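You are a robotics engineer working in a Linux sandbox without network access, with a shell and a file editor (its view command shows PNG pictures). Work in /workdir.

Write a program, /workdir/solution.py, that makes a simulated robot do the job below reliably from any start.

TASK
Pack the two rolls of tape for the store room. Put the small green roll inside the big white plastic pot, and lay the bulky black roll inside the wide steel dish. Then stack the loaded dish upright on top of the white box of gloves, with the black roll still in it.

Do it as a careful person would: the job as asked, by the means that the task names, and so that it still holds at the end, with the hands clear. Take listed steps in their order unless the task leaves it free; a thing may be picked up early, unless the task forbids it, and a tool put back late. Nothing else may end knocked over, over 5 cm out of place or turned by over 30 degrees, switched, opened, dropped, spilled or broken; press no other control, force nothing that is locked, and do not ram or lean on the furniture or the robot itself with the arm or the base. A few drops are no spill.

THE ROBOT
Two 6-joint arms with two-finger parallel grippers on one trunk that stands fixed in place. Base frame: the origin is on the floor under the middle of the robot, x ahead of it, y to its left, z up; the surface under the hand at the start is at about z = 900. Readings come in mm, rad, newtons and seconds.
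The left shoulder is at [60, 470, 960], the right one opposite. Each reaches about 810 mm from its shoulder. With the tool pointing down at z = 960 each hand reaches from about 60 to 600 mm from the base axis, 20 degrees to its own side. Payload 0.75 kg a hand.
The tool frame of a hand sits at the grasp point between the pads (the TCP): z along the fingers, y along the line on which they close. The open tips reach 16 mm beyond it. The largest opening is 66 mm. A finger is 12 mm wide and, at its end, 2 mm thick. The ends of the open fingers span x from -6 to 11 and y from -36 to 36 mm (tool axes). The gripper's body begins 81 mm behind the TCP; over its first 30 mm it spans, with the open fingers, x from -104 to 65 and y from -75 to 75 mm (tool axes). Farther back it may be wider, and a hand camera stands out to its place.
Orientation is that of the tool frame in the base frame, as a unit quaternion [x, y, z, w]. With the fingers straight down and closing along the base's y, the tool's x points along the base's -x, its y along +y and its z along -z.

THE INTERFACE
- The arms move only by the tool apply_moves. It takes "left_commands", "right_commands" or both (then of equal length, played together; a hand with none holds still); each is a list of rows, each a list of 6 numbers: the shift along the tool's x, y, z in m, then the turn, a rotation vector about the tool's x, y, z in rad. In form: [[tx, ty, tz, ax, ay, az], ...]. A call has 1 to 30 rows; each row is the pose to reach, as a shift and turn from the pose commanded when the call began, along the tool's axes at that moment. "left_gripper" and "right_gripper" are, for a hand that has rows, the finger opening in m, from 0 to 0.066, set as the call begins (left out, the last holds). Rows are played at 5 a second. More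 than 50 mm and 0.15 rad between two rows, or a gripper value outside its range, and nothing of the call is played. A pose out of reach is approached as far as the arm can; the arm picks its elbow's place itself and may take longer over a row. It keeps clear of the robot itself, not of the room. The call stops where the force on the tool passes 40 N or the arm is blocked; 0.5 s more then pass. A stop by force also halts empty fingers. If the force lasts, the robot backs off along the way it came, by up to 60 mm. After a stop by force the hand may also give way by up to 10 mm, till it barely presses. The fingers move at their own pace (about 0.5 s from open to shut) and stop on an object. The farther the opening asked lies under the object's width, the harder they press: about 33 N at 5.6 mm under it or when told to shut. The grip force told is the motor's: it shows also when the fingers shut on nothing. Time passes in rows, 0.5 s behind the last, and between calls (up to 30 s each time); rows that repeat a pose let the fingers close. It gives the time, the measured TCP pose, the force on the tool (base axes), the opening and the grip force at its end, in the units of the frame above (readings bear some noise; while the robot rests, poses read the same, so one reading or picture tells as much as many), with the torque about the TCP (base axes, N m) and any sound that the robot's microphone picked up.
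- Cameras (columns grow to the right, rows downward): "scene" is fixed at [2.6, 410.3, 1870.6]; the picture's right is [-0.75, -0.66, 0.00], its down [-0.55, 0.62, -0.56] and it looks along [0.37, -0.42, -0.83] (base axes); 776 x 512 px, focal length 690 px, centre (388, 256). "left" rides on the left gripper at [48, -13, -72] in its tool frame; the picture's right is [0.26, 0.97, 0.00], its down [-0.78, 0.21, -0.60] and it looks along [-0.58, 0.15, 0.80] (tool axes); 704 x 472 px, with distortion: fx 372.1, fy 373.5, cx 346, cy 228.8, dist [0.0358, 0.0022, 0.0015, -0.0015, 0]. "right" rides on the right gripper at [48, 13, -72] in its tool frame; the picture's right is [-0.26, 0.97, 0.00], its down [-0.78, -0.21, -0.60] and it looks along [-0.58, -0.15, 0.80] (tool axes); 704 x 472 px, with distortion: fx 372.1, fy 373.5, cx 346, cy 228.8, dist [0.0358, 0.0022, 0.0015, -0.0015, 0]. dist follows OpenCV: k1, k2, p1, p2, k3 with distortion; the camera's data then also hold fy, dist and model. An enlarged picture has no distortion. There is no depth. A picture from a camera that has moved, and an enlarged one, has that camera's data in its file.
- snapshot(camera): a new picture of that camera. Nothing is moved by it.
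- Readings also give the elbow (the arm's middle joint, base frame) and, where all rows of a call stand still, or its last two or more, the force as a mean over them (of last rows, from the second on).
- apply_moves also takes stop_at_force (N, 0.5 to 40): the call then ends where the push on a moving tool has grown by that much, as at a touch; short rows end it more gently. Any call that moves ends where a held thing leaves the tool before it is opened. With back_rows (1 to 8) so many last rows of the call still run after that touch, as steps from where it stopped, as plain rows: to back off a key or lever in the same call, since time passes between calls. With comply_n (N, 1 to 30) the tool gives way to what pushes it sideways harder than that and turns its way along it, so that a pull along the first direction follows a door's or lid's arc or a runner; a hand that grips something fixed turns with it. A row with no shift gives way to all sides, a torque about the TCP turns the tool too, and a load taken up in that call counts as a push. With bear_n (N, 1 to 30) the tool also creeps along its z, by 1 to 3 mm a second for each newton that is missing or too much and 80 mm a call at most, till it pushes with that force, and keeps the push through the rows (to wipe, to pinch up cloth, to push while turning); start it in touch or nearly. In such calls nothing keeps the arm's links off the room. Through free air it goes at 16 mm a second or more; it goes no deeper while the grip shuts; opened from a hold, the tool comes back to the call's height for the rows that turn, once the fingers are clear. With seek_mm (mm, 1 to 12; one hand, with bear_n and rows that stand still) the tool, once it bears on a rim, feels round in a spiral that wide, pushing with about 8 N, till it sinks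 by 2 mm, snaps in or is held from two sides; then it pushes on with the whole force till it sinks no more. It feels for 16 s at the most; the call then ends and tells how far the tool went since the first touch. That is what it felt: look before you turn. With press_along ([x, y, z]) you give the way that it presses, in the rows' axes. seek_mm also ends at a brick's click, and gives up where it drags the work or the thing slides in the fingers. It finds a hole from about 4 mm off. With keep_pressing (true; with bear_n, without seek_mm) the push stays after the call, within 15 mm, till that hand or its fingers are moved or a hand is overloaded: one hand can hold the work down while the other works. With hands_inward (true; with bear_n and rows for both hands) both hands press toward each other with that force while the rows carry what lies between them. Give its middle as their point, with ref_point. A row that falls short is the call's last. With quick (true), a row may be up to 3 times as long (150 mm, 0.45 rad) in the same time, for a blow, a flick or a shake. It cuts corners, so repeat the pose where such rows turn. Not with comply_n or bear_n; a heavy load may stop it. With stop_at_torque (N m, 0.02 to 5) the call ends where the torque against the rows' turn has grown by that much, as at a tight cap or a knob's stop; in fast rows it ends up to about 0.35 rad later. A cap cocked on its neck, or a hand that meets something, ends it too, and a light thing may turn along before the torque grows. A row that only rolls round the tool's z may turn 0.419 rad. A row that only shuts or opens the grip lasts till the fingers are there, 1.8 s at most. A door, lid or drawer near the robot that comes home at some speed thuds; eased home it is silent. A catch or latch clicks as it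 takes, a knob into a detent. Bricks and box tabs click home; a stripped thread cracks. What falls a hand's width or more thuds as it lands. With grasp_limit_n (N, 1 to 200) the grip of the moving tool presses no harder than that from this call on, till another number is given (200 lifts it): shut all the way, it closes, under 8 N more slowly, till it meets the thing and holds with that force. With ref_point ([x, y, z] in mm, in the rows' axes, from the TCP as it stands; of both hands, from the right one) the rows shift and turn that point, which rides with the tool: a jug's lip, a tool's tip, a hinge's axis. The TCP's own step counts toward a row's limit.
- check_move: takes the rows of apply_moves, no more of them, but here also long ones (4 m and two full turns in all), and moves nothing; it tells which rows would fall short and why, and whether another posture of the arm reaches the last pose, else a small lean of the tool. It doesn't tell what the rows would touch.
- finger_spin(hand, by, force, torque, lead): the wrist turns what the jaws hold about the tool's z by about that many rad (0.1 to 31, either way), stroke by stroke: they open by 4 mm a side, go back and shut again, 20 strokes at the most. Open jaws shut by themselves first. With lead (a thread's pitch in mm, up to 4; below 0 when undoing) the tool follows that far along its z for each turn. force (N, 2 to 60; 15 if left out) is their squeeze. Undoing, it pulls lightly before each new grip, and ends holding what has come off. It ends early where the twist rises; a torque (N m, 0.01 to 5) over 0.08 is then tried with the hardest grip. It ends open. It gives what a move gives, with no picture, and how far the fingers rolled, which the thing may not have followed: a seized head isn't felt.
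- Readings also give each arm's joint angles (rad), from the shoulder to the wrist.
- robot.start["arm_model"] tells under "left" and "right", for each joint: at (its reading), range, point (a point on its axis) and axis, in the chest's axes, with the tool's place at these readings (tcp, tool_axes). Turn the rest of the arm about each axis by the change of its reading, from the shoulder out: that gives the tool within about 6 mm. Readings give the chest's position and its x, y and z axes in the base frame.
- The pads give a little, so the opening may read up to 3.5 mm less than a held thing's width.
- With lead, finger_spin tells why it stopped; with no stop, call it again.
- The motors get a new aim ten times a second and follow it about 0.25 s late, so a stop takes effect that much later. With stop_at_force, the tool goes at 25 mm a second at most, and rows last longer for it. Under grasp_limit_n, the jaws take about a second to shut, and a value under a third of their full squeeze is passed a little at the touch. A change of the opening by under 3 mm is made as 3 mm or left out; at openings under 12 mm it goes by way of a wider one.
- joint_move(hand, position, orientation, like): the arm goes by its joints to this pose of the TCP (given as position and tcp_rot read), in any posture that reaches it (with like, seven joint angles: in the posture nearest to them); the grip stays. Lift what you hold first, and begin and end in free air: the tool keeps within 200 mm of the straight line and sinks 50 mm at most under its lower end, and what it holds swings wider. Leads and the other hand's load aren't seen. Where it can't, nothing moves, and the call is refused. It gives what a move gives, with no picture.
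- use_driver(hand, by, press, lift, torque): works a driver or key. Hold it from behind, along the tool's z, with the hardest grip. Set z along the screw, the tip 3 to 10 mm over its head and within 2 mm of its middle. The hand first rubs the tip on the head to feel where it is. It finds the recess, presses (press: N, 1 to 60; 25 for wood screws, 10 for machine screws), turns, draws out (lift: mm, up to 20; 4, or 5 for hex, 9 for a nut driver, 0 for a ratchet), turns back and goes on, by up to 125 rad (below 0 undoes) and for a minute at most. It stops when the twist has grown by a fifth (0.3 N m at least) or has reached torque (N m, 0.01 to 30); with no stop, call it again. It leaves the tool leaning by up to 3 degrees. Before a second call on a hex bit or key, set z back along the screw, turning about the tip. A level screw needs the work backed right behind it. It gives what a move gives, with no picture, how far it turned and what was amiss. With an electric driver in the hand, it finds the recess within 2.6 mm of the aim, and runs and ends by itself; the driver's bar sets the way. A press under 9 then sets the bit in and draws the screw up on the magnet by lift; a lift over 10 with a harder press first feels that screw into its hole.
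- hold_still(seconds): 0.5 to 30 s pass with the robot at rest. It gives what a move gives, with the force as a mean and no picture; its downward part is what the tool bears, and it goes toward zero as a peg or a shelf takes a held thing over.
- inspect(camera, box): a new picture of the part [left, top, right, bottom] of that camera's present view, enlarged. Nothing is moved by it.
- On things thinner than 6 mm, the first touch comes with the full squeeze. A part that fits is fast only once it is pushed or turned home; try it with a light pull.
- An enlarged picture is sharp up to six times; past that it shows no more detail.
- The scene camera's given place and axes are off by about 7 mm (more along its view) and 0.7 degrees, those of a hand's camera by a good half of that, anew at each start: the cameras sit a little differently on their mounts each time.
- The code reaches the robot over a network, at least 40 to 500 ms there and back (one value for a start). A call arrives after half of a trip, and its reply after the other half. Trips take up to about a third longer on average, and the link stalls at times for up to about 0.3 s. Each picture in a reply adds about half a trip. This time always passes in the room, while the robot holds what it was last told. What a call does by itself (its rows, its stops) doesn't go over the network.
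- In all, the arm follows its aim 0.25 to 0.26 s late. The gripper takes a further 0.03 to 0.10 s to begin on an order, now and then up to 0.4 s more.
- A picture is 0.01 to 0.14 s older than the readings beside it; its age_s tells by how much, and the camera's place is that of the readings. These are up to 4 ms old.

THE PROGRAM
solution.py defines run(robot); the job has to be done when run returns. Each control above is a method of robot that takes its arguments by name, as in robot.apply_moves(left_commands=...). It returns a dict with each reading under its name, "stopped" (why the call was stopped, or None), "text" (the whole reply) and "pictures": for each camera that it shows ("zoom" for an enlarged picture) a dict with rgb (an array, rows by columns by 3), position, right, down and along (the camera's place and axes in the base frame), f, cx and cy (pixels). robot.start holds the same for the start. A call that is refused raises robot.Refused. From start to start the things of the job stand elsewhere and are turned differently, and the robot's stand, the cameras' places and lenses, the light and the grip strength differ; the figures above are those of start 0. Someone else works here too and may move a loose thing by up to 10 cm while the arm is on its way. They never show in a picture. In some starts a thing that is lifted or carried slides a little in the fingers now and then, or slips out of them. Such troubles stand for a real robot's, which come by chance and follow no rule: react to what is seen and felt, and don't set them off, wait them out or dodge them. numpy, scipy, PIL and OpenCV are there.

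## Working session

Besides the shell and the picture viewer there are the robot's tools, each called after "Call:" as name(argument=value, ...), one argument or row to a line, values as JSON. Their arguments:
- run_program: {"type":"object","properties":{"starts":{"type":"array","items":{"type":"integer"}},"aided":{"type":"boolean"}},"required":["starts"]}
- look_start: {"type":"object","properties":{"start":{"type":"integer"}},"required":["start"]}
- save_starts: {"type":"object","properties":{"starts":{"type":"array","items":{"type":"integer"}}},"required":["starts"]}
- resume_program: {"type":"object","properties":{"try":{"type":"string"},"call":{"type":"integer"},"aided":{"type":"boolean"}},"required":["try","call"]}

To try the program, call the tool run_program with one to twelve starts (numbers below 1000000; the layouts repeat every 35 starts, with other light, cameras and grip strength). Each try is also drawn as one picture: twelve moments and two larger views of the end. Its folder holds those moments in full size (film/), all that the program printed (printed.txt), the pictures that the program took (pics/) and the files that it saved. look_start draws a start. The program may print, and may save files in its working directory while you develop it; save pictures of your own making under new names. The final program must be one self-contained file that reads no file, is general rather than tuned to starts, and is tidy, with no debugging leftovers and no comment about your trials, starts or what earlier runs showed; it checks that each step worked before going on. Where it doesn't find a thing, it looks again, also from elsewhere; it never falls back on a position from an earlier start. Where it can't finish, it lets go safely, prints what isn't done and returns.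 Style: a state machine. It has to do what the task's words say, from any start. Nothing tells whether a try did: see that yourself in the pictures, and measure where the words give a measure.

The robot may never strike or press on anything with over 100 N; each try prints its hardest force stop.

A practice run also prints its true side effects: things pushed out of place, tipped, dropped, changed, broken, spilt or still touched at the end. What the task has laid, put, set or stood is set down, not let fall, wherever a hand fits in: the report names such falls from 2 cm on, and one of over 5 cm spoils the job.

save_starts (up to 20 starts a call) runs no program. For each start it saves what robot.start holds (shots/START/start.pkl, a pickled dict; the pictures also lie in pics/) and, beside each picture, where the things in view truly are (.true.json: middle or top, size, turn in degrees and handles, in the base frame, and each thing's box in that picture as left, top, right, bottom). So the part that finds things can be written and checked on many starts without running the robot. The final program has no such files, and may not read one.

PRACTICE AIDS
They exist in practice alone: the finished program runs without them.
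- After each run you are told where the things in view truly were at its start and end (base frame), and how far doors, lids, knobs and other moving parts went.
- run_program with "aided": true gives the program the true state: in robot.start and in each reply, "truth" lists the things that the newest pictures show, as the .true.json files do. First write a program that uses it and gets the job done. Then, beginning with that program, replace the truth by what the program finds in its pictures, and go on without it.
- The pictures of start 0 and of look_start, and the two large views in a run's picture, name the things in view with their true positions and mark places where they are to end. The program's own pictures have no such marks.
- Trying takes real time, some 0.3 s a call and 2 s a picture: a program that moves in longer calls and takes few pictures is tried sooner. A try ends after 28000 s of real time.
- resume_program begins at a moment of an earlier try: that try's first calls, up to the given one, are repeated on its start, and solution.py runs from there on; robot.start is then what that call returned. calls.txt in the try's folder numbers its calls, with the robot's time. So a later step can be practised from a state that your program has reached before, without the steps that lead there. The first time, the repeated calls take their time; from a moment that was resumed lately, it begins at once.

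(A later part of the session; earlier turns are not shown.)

```bash
cd /workdir; cat src/f_job.py dev/trace.py dev/build.sh dev/sub.py dev/pic.py dev/r1.py dev/base.py dev/p1.py
```

```text
# ----------------------------------------------------------------------------- state machine

class State(Enum):
    SURVEY = auto()
    SEARCH = auto()
    PREVIEW = auto()
    PICK = auto()
    CARRY = auto()
    AIM = auto()
    SET_DOWN = auto()
    CHECK = auto()
    RECOVER = auto()
    PUT_BACK = auto()
    FINISH = auto()
    END = auto()


LOOKOUTS = [(x, y) for y in (260, 60, 430) for x in (340, 480)]
TRIES_FOR_AN_ERRAND = 8


class Job:
    """Works through the errands in their order.  Each state's method returns the next state."""

    def __init__(self, robot):
        self.link = Link(robot)
        self.arms = [Arm(self.link, name) for name in ("left", "right")]
        self.bench = Bench(self.link, self.arms)
        self.errands = [GreenIntoPot(), BlackIntoDish(), DishOntoBox()]
        self.done = set()
        self.setbacks = {errand: 0 for errand in self.errands}
        self.errand, self.arm = self.errands[0], self.arms[0]
        self.stance = self.load = self.origin = self.doubted = None

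    def run(self):
        state = State.SURVEY
        while state is not State.END:
            try:
                state = getattr(self, state.name.lower())()
            except Trouble as trouble:
                print(f"While {self.errand.words}: {trouble}.")
                self.setbacks[self.errand] += 1
                state = State.RECOVER if self.setbacks[self.errand] < 2 * TRIES_FOR_AN_ERRAND else State.END
        missing = [errand.words for errand in self.errands if errand not in self.done]
        print("Not done: " + "; ".join(missing) + "." if missing else "All done.")

    @property
    def planner(self):
        return Planner(self.bench, self.arm)

    # The states.

    def survey(self):
        """Clear the scene camera's view, see where everything is, and take up the first errand left."""
        _, black, dish = self.errands
        self.park()
        self.bench.refresh(self.loose_things())
        self.bench.map_clutter()
        if not self.bench.dish_loaded:
            self.done -= {black, dish}
        left = [e for e in self.errands if e not in self.done and self.setbacks[e] < TRIES_FOR_AN_ERRAND]
        if not left or (left[0] is dish and black not in self.done):
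            return State.END
        self.errand = left[0]
        if not {self.errand.thing, self.errand.target} <= set(self.bench.places):
            return State.SEARCH
        self.arm = min(self.arms, key=lambda arm: Planner(self.bench, arm).picking(self.errand)[0])
        return State.PREVIEW

    def search(self):
        """Look with the hands for what the scene camera has not found."""
        errand, places = self.errand, self.bench.places
        arms = sorted(self.arms, key=lambda arm: apart(arm.shoulder, places[errand.target].foot)
                      if errand.target in places else 0)
        for self.arm in arms:
            for x, y in LOOKOUTS:
                self.arm.travel(self.arm.within_reach(Pose(np.array([x, y * self.arm.side, CRUISE_Z + 110]), DOWN)))
                view = self.arm.view()
                for shape in {errand.thing, errand.target} - set(places):
                    self.discover(view, shape)
                if {errand.thing, errand.target} <= set(places):
                    return State.SURVEY
            self.park()
        raise Trouble("a thing is nowhere to be seen")

    def preview(self):
        """Measure the target with the empty hand, and bring the scene camera into line with that hand."""
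        errand = self.errand
        _, picked = self.planner.picking(errand)
        _, stance = self.planner.placing(errand, picked)
        place = self.look_at(errand.target, errand.grip.rotation(stance))
        self.bench.refresh([errand.target])
        self.bench.pair(errand.target, place)
        return State.CHECK if errand.seems_done(self.bench) else State.PICK

    def pick(self):
        """Look from afar and from close by, pinch the thing's wall, and lift it a little."""
        arm, errand, grip = self.arm, self.errand, self.errand.grip
        _, self.stance = self.planner.picking(errand)
        place = self.look_at(errand.thing, grip.rotation(self.stance))
        cost, self.stance = self.planner.picking(errand)
        if cost > IMPOSSIBLE:
            raise Trouble(f"the {errand.thing.name} is out of reach")
        arm.travel(grip.pose(place, self.stance, grip.depth + 30))
        place = self.measure(errand.thing, 14)
        if place is None:
            raise Trouble(f"the {errand.thing.name} is no longer under the hand")

        entry, pinch = (grip.pose(place, self.stance, off) for off in (grip.depth + 14, 0))
        arm.move(entry, step=6.0, gap=grip.entry_gap)
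        arm.settle(entry)
        self.require_unmoved(errand.carried[-1])
        way_in = [grip.pose(place, self.stance, off) for off in (grip.depth + 3, grip.depth - 6, 0)]
        if arm.feel_way(way_in, grip.back(self.stance), 10.0) and arm.pose.position[2] > pinch.position[2] + 4:
            raise Trouble(f"a finger has met the top of the {errand.thing.name}")
        arm.settle(pinch)
        arm.set_gap(0.0)
        if not grip.holds(arm.gap):
            raise Trouble(f"the fingers have not closed on the wall of the {errand.thing.name}")

        self.origin = place
        errand.picked_at(self.bench, place)
        self.load = np.vstack([pinch.to_tool(self.bench.places[s].to_base(s.hull)) for s in errand.carried])
        self.bench.forget(*errand.carried)
        arm.move(pinch.moved(38 * UP), step=6.0, lean=errand.may_lean)
        self.require_hold()
        return State.CARRY

    def carry(self):
        """Bring the load to the target, so far aside that the hand's camera can see past it."""
        errand = self.errand
        self.watch_with_load(self.loose_things())
        cost, self.stance = self.planner.placing(errand, self.stance, self.load)
        if cost > IMPOSSIBLE:
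            raise Trouble(f"the {errand.target.name} is out of reach")
        self.convey(self.planner.glance(errand, self.stance, self.load, self.view_past_load()))
        return State.AIM

    def aim(self):
        """Make sure that the target has stayed in its place, and line the load up with it.

        If neither camera sees it, the load is put back for a clear look, but only once for the same place.
        """
        errand, places = self.errand, self.bench.places
        before = places[errand.target]
        seen = self.see_target_past_load() or errand.target in self.watch_with_load([errand.target])
        if not seen and not (self.doubted and apart(self.doubted.foot, before.foot) < 20):
            self.doubted = before
            raise Trouble(f"the {errand.target.name} is not seen under the hand")
        if apart(before.foot, places[errand.target].foot) > 20:
            self.setbacks[errand] += 1
            return State.CARRY if self.setbacks[errand] < TRIES_FOR_AN_ERRAND else State.RECOVER
        hover = errand.pose(self.arm, places[errand.target], self.stance, errand.hover)
        self.convey(hover)
        self.arm.settle(hover)
        return State.SET_DOWN

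    def set_down(self):
        """Lower the load till it is borne, let go, and draw the fingers out."""
        arm, errand, target = self.arm, self.errand, self.bench.places[self.errand.target]
        over, final = (errand.pose(arm, target, self.stance, height) for height in (errand.hover, 0))
        descent = [errand.pose(arm, target, self.stance, height) for height in errand.descent]
        touched = arm.feel_way(descent, UP, errand.touch_limit)
        self.require_hold()
        if not errand.arrived(touched, arm.pose.position[2] - final.position[2]):
            arm.move(over, step=8.0, lean=errand.may_lean)
            raise Trouble(f"the {errand.thing.name} has not come to rest at the height expected")
        self.let_go(errand.way_out(arm, target, self.stance))
        errand.expect(self.bench)
        return State.CHECK

    def check(self):
        """See with the hand's camera that the thing lies where it belongs."""
        errand = self.errand
        for _ in range(2):
            self.look_at(errand.to_check, self.arm.pose.rotation)
            if errand.is_done(self.bench, self.arm):
                self.done.add(errand)
                return State.FINISH if len(self.done) == len(self.errands) else State.SURVEY
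        if errand.seems_done(self.bench):
            self.setbacks[errand] += 1
            return State.PICK if self.setbacks[errand] < TRIES_FOR_AN_ERRAND else State.SURVEY
        raise Trouble(f"the {errand.thing.name} is not where it belongs")

    def recover(self):
        """After a trouble, set down what the hand still holds, or free the empty hand, and begin anew."""
        arm, grip = self.arm, self.errand.grip
        self.link.call("hold_still", seconds=1.5)
        if self.load is not None and grip.holds(arm.gap):
            return State.PUT_BACK
        self.load = None
        if self.stance and arm.pose.position[2] < CRUISE_Z - 20:
            arm.set_gap(max(arm.gap, grip.release_gap))
            arm.move(arm.pose.moved(40 * grip.back(self.stance)), step=8.0, lean=True)
        return State.SURVEY

    def put_back(self):
        """Return the load to a free spot at or near the place where it was picked."""
        arm, errand, grip = self.arm, self.errand, self.errand.grip
        spot, self.stance = self.planner.free_spot(errand, self.origin, self.stance, self.load)
        self.convey(grip.pose(spot.moved(45 * UP), self.stance))
        arm.feel_way([grip.pose(spot.moved(h * UP), self.stance) for h in range(30, -19, -4)], UP, errand.touch_limit)
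        self.let_go([arm.pose.moved(grip.back(self.stance) * (grip.depth + 30))])
        return State.SURVEY

    def finish(self):
        self.park()
        return State.END

    # Moving.

    def park(self):
        for arm in self.arms:
            pose = Planner(self.bench, arm).parking()
            if np.linalg.norm(arm.pose.position - pose.position) > 30:
                arm.travel(pose)

    def convey(self, goal):
        waypoints = self.planner.route(self.errand, goal, self.load)
        self.arm.move(*waypoints, step=self.errand.speed, turn_step=5.0, lean=self.errand.may_lean)
        self.require_hold()

    def let_go(self, way_out):
        self.arm.set_gap(self.errand.grip.release_gap)
        self.load = None
        self.arm.move(*way_out, step=8.0)

    # Checking.

    def require(self, *shapes):
        for shape in shapes:
            if shape not in self.bench.places:
                raise Trouble(f"the {shape.name} is no longer where it was")

    def require_hold(self):
        if not self.errand.grip.holds(self.arm.gap):
            raise Trouble(f"the {self.errand.thing.name} has slipped from the fingers")

    def require_unmoved(self, shape):
        place, view = self.bench.places[shape], self.arm.view()
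        view = view.without(self.bench.in_front_of(shape, place, view.origin), 2)
        fit = refine(view, BLACK_FACE if shape is BLACK else shape, place, 1.0, 0.5)
        if fit.seen > 0.15 and (fit.quality < 0.3 or apart(fit.foot, place.foot) > 4):
            raise Trouble(f"the {shape.name} has moved under the hand")

    # Looking.

    def loose_things(self):
        """What the scene camera can be expected to see."""
        hidden = list(self.errand.carried) if self.load is not None else []
        hidden += [GREEN] if self.errands[0] in self.done else []
        return [shape for shape in (BLACK, DISH, BOX, POT, GREEN) if shape not in hidden]

    def look_at(self, shape, like):
        """Measure a thing from above; where that fails, from another side and over a wider span."""
        self.require(shape)
        place = None
        for pose, span in zip(self.planner.viewpoints(shape, like), (50, 110, 110)):
            self.arm.travel(pose)
            place = self.measure(shape, span)
            if place and self.arm.camera.measured:
                break
        if place is None:
            raise Trouble(f"the {self.arm.name} hand does not see the {shape.name} where it was")
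        return place

    def measure(self, shape, span):
        """Fit a thing in a picture of the empty hand, and level the arm by it; gives None if it is not there.

        A loaded dish is found by way of its roll.
        """
        arm, places = self.arm, self.bench.places
        view = arm.view()
        first = BLACK if shape is DISH and self.bench.dish_loaded else shape
        fits = {first: self.spot(view, first, places[first], span)}
        if fits[first] is None:
            return None
        if first is not shape:
            fits[DISH] = self.dish_round(view, fits[BLACK], span)
            if fits[DISH] is None:
                return None
        clear = fits[first].quality > 0.65 and fits[first].seen > 0.4
        if clear and fits[first].tilt < (4.5 if arm.levelled else 9.0):
            turn = arm.level_by(fits[first].up)
            fits = {s: fit.swung(turn, arm.pose.position) for s, fit in fits.items()}
        places.update(fits)
        return places[shape]

    def spot(self, view, shape, near, span):
        view = view.without(self.bench.in_front_of(shape, near, view.origin), 2)
        place = self.arm.find(view, self.bench.looks_of(shape), near, span)
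        return place if place and place.quality > 0.5 and place.seen > 0.25 else None

    def dish_round(self, view, roll, span):
        """The dish in which a roll has just been seen."""
        places, view = self.bench.places, view.without([roll.to_base(BLACK.hull)], 2)
        offset = (places[DISH].foot - places[BLACK].foot) * (1, 1, 0) if span < 20 else np.zeros(3)
        near = replace(roll, foot=roll.at(-DISH.floor) + offset)
        fit = locate(view, DISH, near, 4 if span < 20 else 8, 1.0, 0.5)
        if fit and fit.quality > 0.6 and fit.seen > 0.15:
            return fit
        return near if span < 20 else self.spot(view, DISH, replace(near, up=UP), 30)

    def discover(self, view, shape):
        for candidate in survey(view, shape, self.bench.level):
            place = self.spot(view, shape, candidate, 30)
            if place and place.quality > 0.65 and place.seen > 0.5:
                turn = turn_onto(place.up, UP) if place.tilt < 9 else Rot.identity()
                self.bench.places[shape] = place.swung(turn, self.arm.pose.position)
                return

    def view_past_load(self):
        return self.arm.view().without([self.arm.pose.to_base(self.load)], 3)

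    def see_target_past_load(self):
        """Tells whether the hand sees the target in its place.  The pot shows well enough to improve the aim."""
        shape, places = self.errand.target, self.bench.places
        aim = places[shape]
        fit = locate(self.view_past_load(), shape, aim, 20, 4.0, 1.0, aim.turn + np.array(shape.turn_play))
        if not (fit and fit.quality > 0.55 and fit.seen > 0.12):
            return False
        if shape is POT:
            places[shape] = aim.moved((fit.at(POT.height) - aim.foot) * (1, 1, 0))
        return shape is POT or apart(fit.foot, aim.foot) < 18

    def watch_with_load(self, shapes):
        """Refresh the places with the scene camera; gives the things seen."""
        target, places = self.errand.target, self.bench.places
        before = places[target]
        seen = self.bench.refresh(shapes, [self.arm.pose.to_base(self.load)])
        self.require(target)
        if places[target] is not before and places[target].seen < 0.6:
            raise Trouble(f"the {target.name} has been moved and is half hidden")
        return seen


def run(robot):
    Job(robot).run()


# ---- development tracing
import sys as _sys
np.set_printoptions(suppress=True,precision=1,linewidth=200)
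_NAMES={'green roll':'insulating tape','pot':'waste water pot','black roll':'duct tape','dish':'steel parts dish','box of gloves':'box of nitrile gloves'}
_S={'n':0,'truth':{}}
def _fmt(p): return 'None' if not p else '%s tilt%.1f q%.2f s%.2f'%(p.foot,p.tilt,p.quality,p.seen)
def _wrap(cls,name,before=None,after=None):
    f=getattr(cls,name)
    def g(self,*a,**k):
        if before: before(self,*a,**k)
        r=f(self,*a,**k)
        if after: after(self,r,*a,**k)
        return r
    setattr(cls,name,g)
def _call(self,r,control,**k):
    _S['n']+=1
    for t in r.get('truth',[]) or []: _S['truth'][t['name']]=t
    for h in ('left','right'):
        if h+'_commands' in k:
            e=np.degrees(r[h+'_joint angles'][3]); f=np.linalg.norm(r[h+'_ft_force']); _S.setdefault(h,[]).append((e,f))
            if e<45 or f>32: print('   [%d] elbow %.0f F %.0f'%(_S['n'],e,f))
    if r.get('stopped'): print('   STOP',r['stopped'])
    for l in r['text'].splitlines():
        if 'sound' in l.lower() or 'thud' in l.lower(): print('   SOUND',l[:150])
_wrap(Link,'call',after=_call)
def _tr(shape):
    t=_S['truth'].get(_NAMES[shape.name])
    return '' if not t else ' TRUE %s z%s t%s'%(t['centre'][:2],t['foot_top_z'][0],t['tilt'])
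for _st in State:
    if _st is not State.END:
        _wrap(Job,_st.name.lower(),before=lambda s,_st=_st:print('[%d] t%.0f %s %s %s'%(_S['n'],s.link.readings['t'],_st.name,s.errand.thing.name,s.arm.name),s.stance if _st.name in('CARRY','SET_DOWN') else ''))
_wrap(Arm,'find',after=lambda s,r,v,sh,near,span:print('   [%d] hand'%_S['n'],sh.name,_fmt(r),'near',near.foot,_tr(sh)))
_wrap(Bench,'_note',before=lambda s,sh,f:print('   scene',sh.name,_fmt(f),_tr(sh)) if (sh not in s.in_scene or apart(f.foot,s.in_scene[sh].foot)>6) else None)
_wrap(Bench,'_search',after=lambda s,r,robot,sh:print('   [%d] search'%_S['n'],sh.name,'none') if r is None else None)
_wrap(Bench,'pair',after=lambda s,r,sh,p:print('   shift',s.shift))
_ofit=Bench._fit
def _fit(self,view,robot,shape,near,span):
    r=_ofit(self,view,robot,shape,near,span)
    if view is not self.scene and (not r or r.quality<.72): print('   [%d] zoom'%_S['n'],shape.name,_fmt(r))
    return r
Bench._fit=_fit
_oloc=locate
def locate(view,shape,near,span,*a):
    r=_oloc(view,shape,near,span,*a)
    if a[:2] in ((4.0,1.0),(1.0,0.5)): print('   [%d] confirm'%_S['n'],shape.name,_fmt(r),'aim',near.foot,span,_tr(shape))
    return r
_ofeel=Arm.feel_way
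def _feel(self,poses,back,limit):
    log=[];mv=self.move
    def m(p,**k):
        mv(p,**k);log.append('%.0f:%.1f/%.0f'%(p.position[2],(self.pose.position-p.position)@back,self._read('ft_force')@back))
    self.move=m
    try: r=_ofeel(self,poses,back,limit)
    finally: del self.move
    print('   feel',r,' '.join(log),'xy',(self.pose.position-poses[len(log)-1].position)[:2]);return r
Arm.feel_way=_feel
_wrap(Arm,'set_gap',after=lambda s,r,g:print('   gap %.1f grip %.0f'%(s.gap,s._read('grip_force')),s.pose.position))
def _hold(self):
    if 'truth' in self.link.robot.start: self.link.call('snapshot',camera='scene')
    print('   hold gap %.1f'%self.arm.gap,self.arm.pose.position,_tr(self.errand.thing),_tr(self.errand.target))
_wrap(Job,'require_hold',before=_hold)
_oref=refine
def refine(view,shape,start,h,t,*a):
    r=_oref(view,shape,start,h,t,*a)
    if h==1.0 and t==0.5 and _sys._getframe(1).f_code.co_name=='require_unmoved': print('   [%d] last'%_S['n'],shape.name,_fmt(r),'d',r.foot-start.foot)
    return r
_wrap(Planner,'glance',after=lambda s,r,e,st,l,v:print('   glance',r.position-e.pose(s.arm,s.bench.places[e.target],st,e.hover).position))
_orun=run
def run(robot):
    import io,contextlib
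    buf=io.StringIO()
    try:
        with contextlib.redirect_stdout(buf): _orun(robot)
    finally:
        for h in ('left','right'):
            if h in _S:
                a=np.array(_S[h]); buf.write('  %s: min elbow %.0f maxF %.0f F*sin p90 %.1f max %.1f\n'%(h,a[:,0].min(),a[:,1].max(),*np.percentile(a[:,1]*np.sin(np.radians(a[:,0]/2)),[90,100])))
        open('trace.txt','w').write(buf.getvalue())
        print('\n'.join(l for l in buf.getvalue().splitlines() if l[:1] not in ' ['))
#!/bin/bash
cd /workdir; cat src/[a-f]_*.py > solution.py; [ "$1" = clean ] || cat dev/trace.py >> solution.py; python -c "import ast;ast.parse(open('solution.py').read())"; wc -l solution.py
def sub(path,a,b,n=1):
    path='/workdir/'+path; s=open(path).read(); assert s.count(a)>=1,(path,a); open(path,'w').write(s.replace(a,b,n))
H,V,A,B,P,J,T='src/a_head.py','src/b_vision.py','src/c_arm.py','src/d_bench.py','src/e_plan.py','src/f_job.py','dev/trace.py'
# pic.py run n1 n2 ... : montage of pictures by trace call number
import sys,glob,os; sys.path.insert(0,'/workdir/dev')
from mont import mont
import cv2,numpy as np
fs=[]
for a in sys.argv[1:]:
    if '_start' in a and ':' not in a: run=a; continue
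    fs.append(f'/workdir/runs/{run}/pics/{a}.png')
mont(fs,'/workdir/view/a.png',2 if len(fs)<=6 else 3,704 if len(fs)<=6 else 520)
# replay hand pictures: r1.py run side shape file...
import sys; sys.path.insert(0,'/workdir/dev')
from lib import *
def load(run,name):
    d=json.load(open(f'/workdir/runs/{run}/pics/{name}.json')); d['rgb']=cv2.imread(f'/workdir/runs/{run}/pics/{name}.png')[...,::-1].copy(); return d
def tool_of(pic,side):
    c=HandCamera(side); A=np.array([pic['right'],pic['down'],pic['along']])
    R=Rot.align_vectors(A,c.axes)[0]; return np.array(pic['position'])-R.apply(c.nominal),R
if __name__=='__main__':
    run='010_start2'; cam=HandCamera(-1); ims=[]
    for n,sh,near in [('000_right',None,None),('088_right',DISH,[310,-45,900]),('092_right',BLACK,[313,-317,900]),('096_right',BLACK,[313,-317,900]),('096_right',BLACK_FACE,[313,-317,900]),('146_right',BLACK_FACE,[313,-41,914]),('150_right',BLACK_FACE,[313,-41,914])]:
        pic=load(run,n); p,R=tool_of(pic,-1)
        c2=HandCamera(-1); c2.view(pic,p,R,66.0)
        v=cam.view(pic,p,R,66.0); print(n,p,cam.origin,cam.quality,'fresh',c2.origin,c2.quality)
        if sh:
            f=locate(v,sh,Place(np.array(near,float),UP),30,12,5); print('   ',f.foot,f.tilt,f.quality,f.seen,f.up*57)
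            ims.append(draw(v,[(sh,f,(0,0,255))]))
    mont(ims,'view/a.png',2,704)
import numpy as np, pickle, time
from scipy.spatial.transform import Rotation as Rot
def down(yaw=0.0, pitch=0.0, roll=0.0):
    return Rot.from_euler('z',yaw,degrees=True)*Rot.from_quat([0,1,0,0])*Rot.from_euler('yx',[pitch,roll],degrees=True)
VERB=False
class Bot:
    def __init__(s,robot):
        s.r=robot; s.last=robot.start; s.log=[]
    def pose(s,h):
        return np.array(s.last[h+'_position']),Rot.from_quat(s.last[h+'_tcp_rot'])
    def keep(s,rep,tag=''):
        if 'left_position' in rep: s.last=rep
        s.log.append((tag,rep)); return rep
    def move(s,h,p,R=None,grip=None,step=30.,hold=1,tag='',**kw):
        p0,R0=s.pose(h)
        if R is None: R=R0
        d=R0.inv().apply(np.array(p,float)-p0); w=(R0.inv()*R).as_rotvec()
        n=int(max(1,np.ceil(np.linalg.norm(d)/step),np.ceil(np.linalg.norm(w)/0.12)))
        rows=[list(d*(i+1)/n/1000)+list(w*(i+1)/n) for i in range(n)]
        rows+= [rows[-1]]*hold
        a={h+'_commands':rows}
        if grip is not None:a[h+'_gripper']=grip/1000
        rep=s.keep(s.r.apply_moves(**a,**kw),tag)
        p1,R1=s.pose(h)
        if VERB: print(tag,h,'t',rep['t'],'to',np.round(p,1),'err',np.round(p1-p,1),np.round((R1*R.inv()).as_rotvec(degrees=True),1),'F',rep[h+'_ft_force'],'T',rep[h+'_wrist_torque'],'gap',rep[h+'_finger_gap'],rep[h+'_grip_force'],rep['stopped'],list(rep['pictures']))
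        return rep
    def snap(s,c,tag=''):
        return s.keep(s.r.snapshot(camera=c),tag)
    def zoom(s,c,box,tag=''):
        return s.keep(s.r.inspect(camera=c,box=[int(v) for v in box]),tag)
    def save(s):
        pickle.dump(s.log,open('log.pkl','wb'))
import pickle,json,sys,glob,time
exec(''.join(open(f).read() for f in sorted(glob.glob('/workdir/src/[a-e]_*.py'))))
np.set_printoptions(suppress=True,precision=0,linewidth=200)
NAMES={GREEN:'insulating tape',POT:'waste water pot',BLACK:'duct tape',DISH:'steel parts dish',BOX:'box of nitrile gloves'}
def alltruth(s):
    T={}
    for f in glob.glob(f'/workdir/shots/{s}/pics/*.true.json'):
        for t in json.load(open(f))['things']: T[t['name']]=t
    return T
def cols(T):
    C=[]
    for n,t in T.items():
        if n in NAMES.values() or 'foot_top_z' not in t: continue
        sx,sy=t['size'][:2];r=min(sx,sy)/2;R=yaw(t['yaw'])
        for a in np.linspace(-1,1,5):
            p=R.apply([a*(sx/2-r),a*(sy/2-r),0])+t['centre']; C.append([p[0],p[1],r,t['foot_top_z'][1]])
    return np.array(C)
class Rb: pass
def setup(s):
    rb=Rb();rb.start=pickle.load(open(f'/workdir/shots/{s}/start.pkl','rb'));link=Link(rb);arms=[Arm(link,n) for n in('left','right')]
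    b=Bench(link,arms);T=alltruth(s)
    if 'insulating tape' not in T: return None
    b.places={k:Place(np.array([*T[v]['centre'][:2],900.]),UP,T[v]['yaw'] if k is BOX else 0) for k,v in NAMES.items()}
    true=dict(b.places)
    f=locate(b.scene,BOX,true[BOX],44,3,.5);b.shift=(true[BOX].foot-f.foot)*[1,1,0];b.scene.origin+=b.shift
    b.map_clutter()
    return link,arms,b,cols(T)
if __name__=='__main__':
  for s in [int(a) for a in sys.argv[1:]]:
    r=setup(s)
    if r is None: print(s,'no green');continue
    link,arms,b,C=r;out=[];t=time.process_time()
    for e in (GreenIntoPot(),BlackIntoDish(),DishOntoBox()):
        opts=[(*Planner(b,a).picking(e),a) for a in arms];c,st,a=min(opts,key=lambda o:o[0]);pl=Planner(b,a)
        place=b.places[e.thing];low=e.grip.pose(place,st);hov=e.grip.pose(place,st,e.grip.depth+30)
        load=low.to_tool(place.to_base(e.thing.hull));c2,st2=pl.placing(e,st,load);tg=b.places[e.target]
        goal=e.pose(a,tg,st2,e.hover);fin=e.pose(a,tg,st2,0)
        K=b.columns(without=(BLACK,DISH) if e.thing is DISH else (e.thing,))
        pts=np.vstack([low.to_base(hand_points(e.grip.entry_gap)),hov.to_base(hand_points(66))])
        vp=pl.viewpoints(e.thing,low.rotation)[0];vt=pl.viewpoints(e.target,fin.rotation)[0]
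        start=low.moved(UP*30);keep=dict(link.readings)
        link.readings={**keep,a.name+'_position':start.position,a.name+'_tcp_rot':start.rotation.as_quat()}
        b.forget(e.thing); 
        if e.thing is DISH: b.forget(BLACK)
        try:
            w=pl.route(e,goal,load);ps=[p for u,v in zip([start]+w,w) for p in a.line(u,v,15,7,e.may_lean)];P=np.vstack([hand_points(10),load])
            rt='route z%d k%d c%d s%d'%(max(p.position[2] for p in ps),min(room(p.to_base(P),b.columns()).min() for p in ps),min(room(p.to_base(P),C).min() for p in ps),min(a.slack(p) for p in ps))
        except Trouble as x: rt='NOROUTE'
        link.readings=keep
        if e.thing is BLACK: b.places[BLACK]=tg.moved(UP*14)
        out.append('%s %3d p%3d/%3d k%2d c%3d s%3d/%3d vs%d %s'%(a.name[0],c,st.pitch,st2.pitch,min(room(pts,K).min(),99),room(pts,C).min(),min(a.slack(low),a.slack(hov)),min(a.slack(goal),a.slack(fin)),min(a.slack(vp),a.slack(vt)),rt))
    print('%2d'%s,' | '.join(out),'%.0fs'%(time.process_time()-t),flush=True)
```

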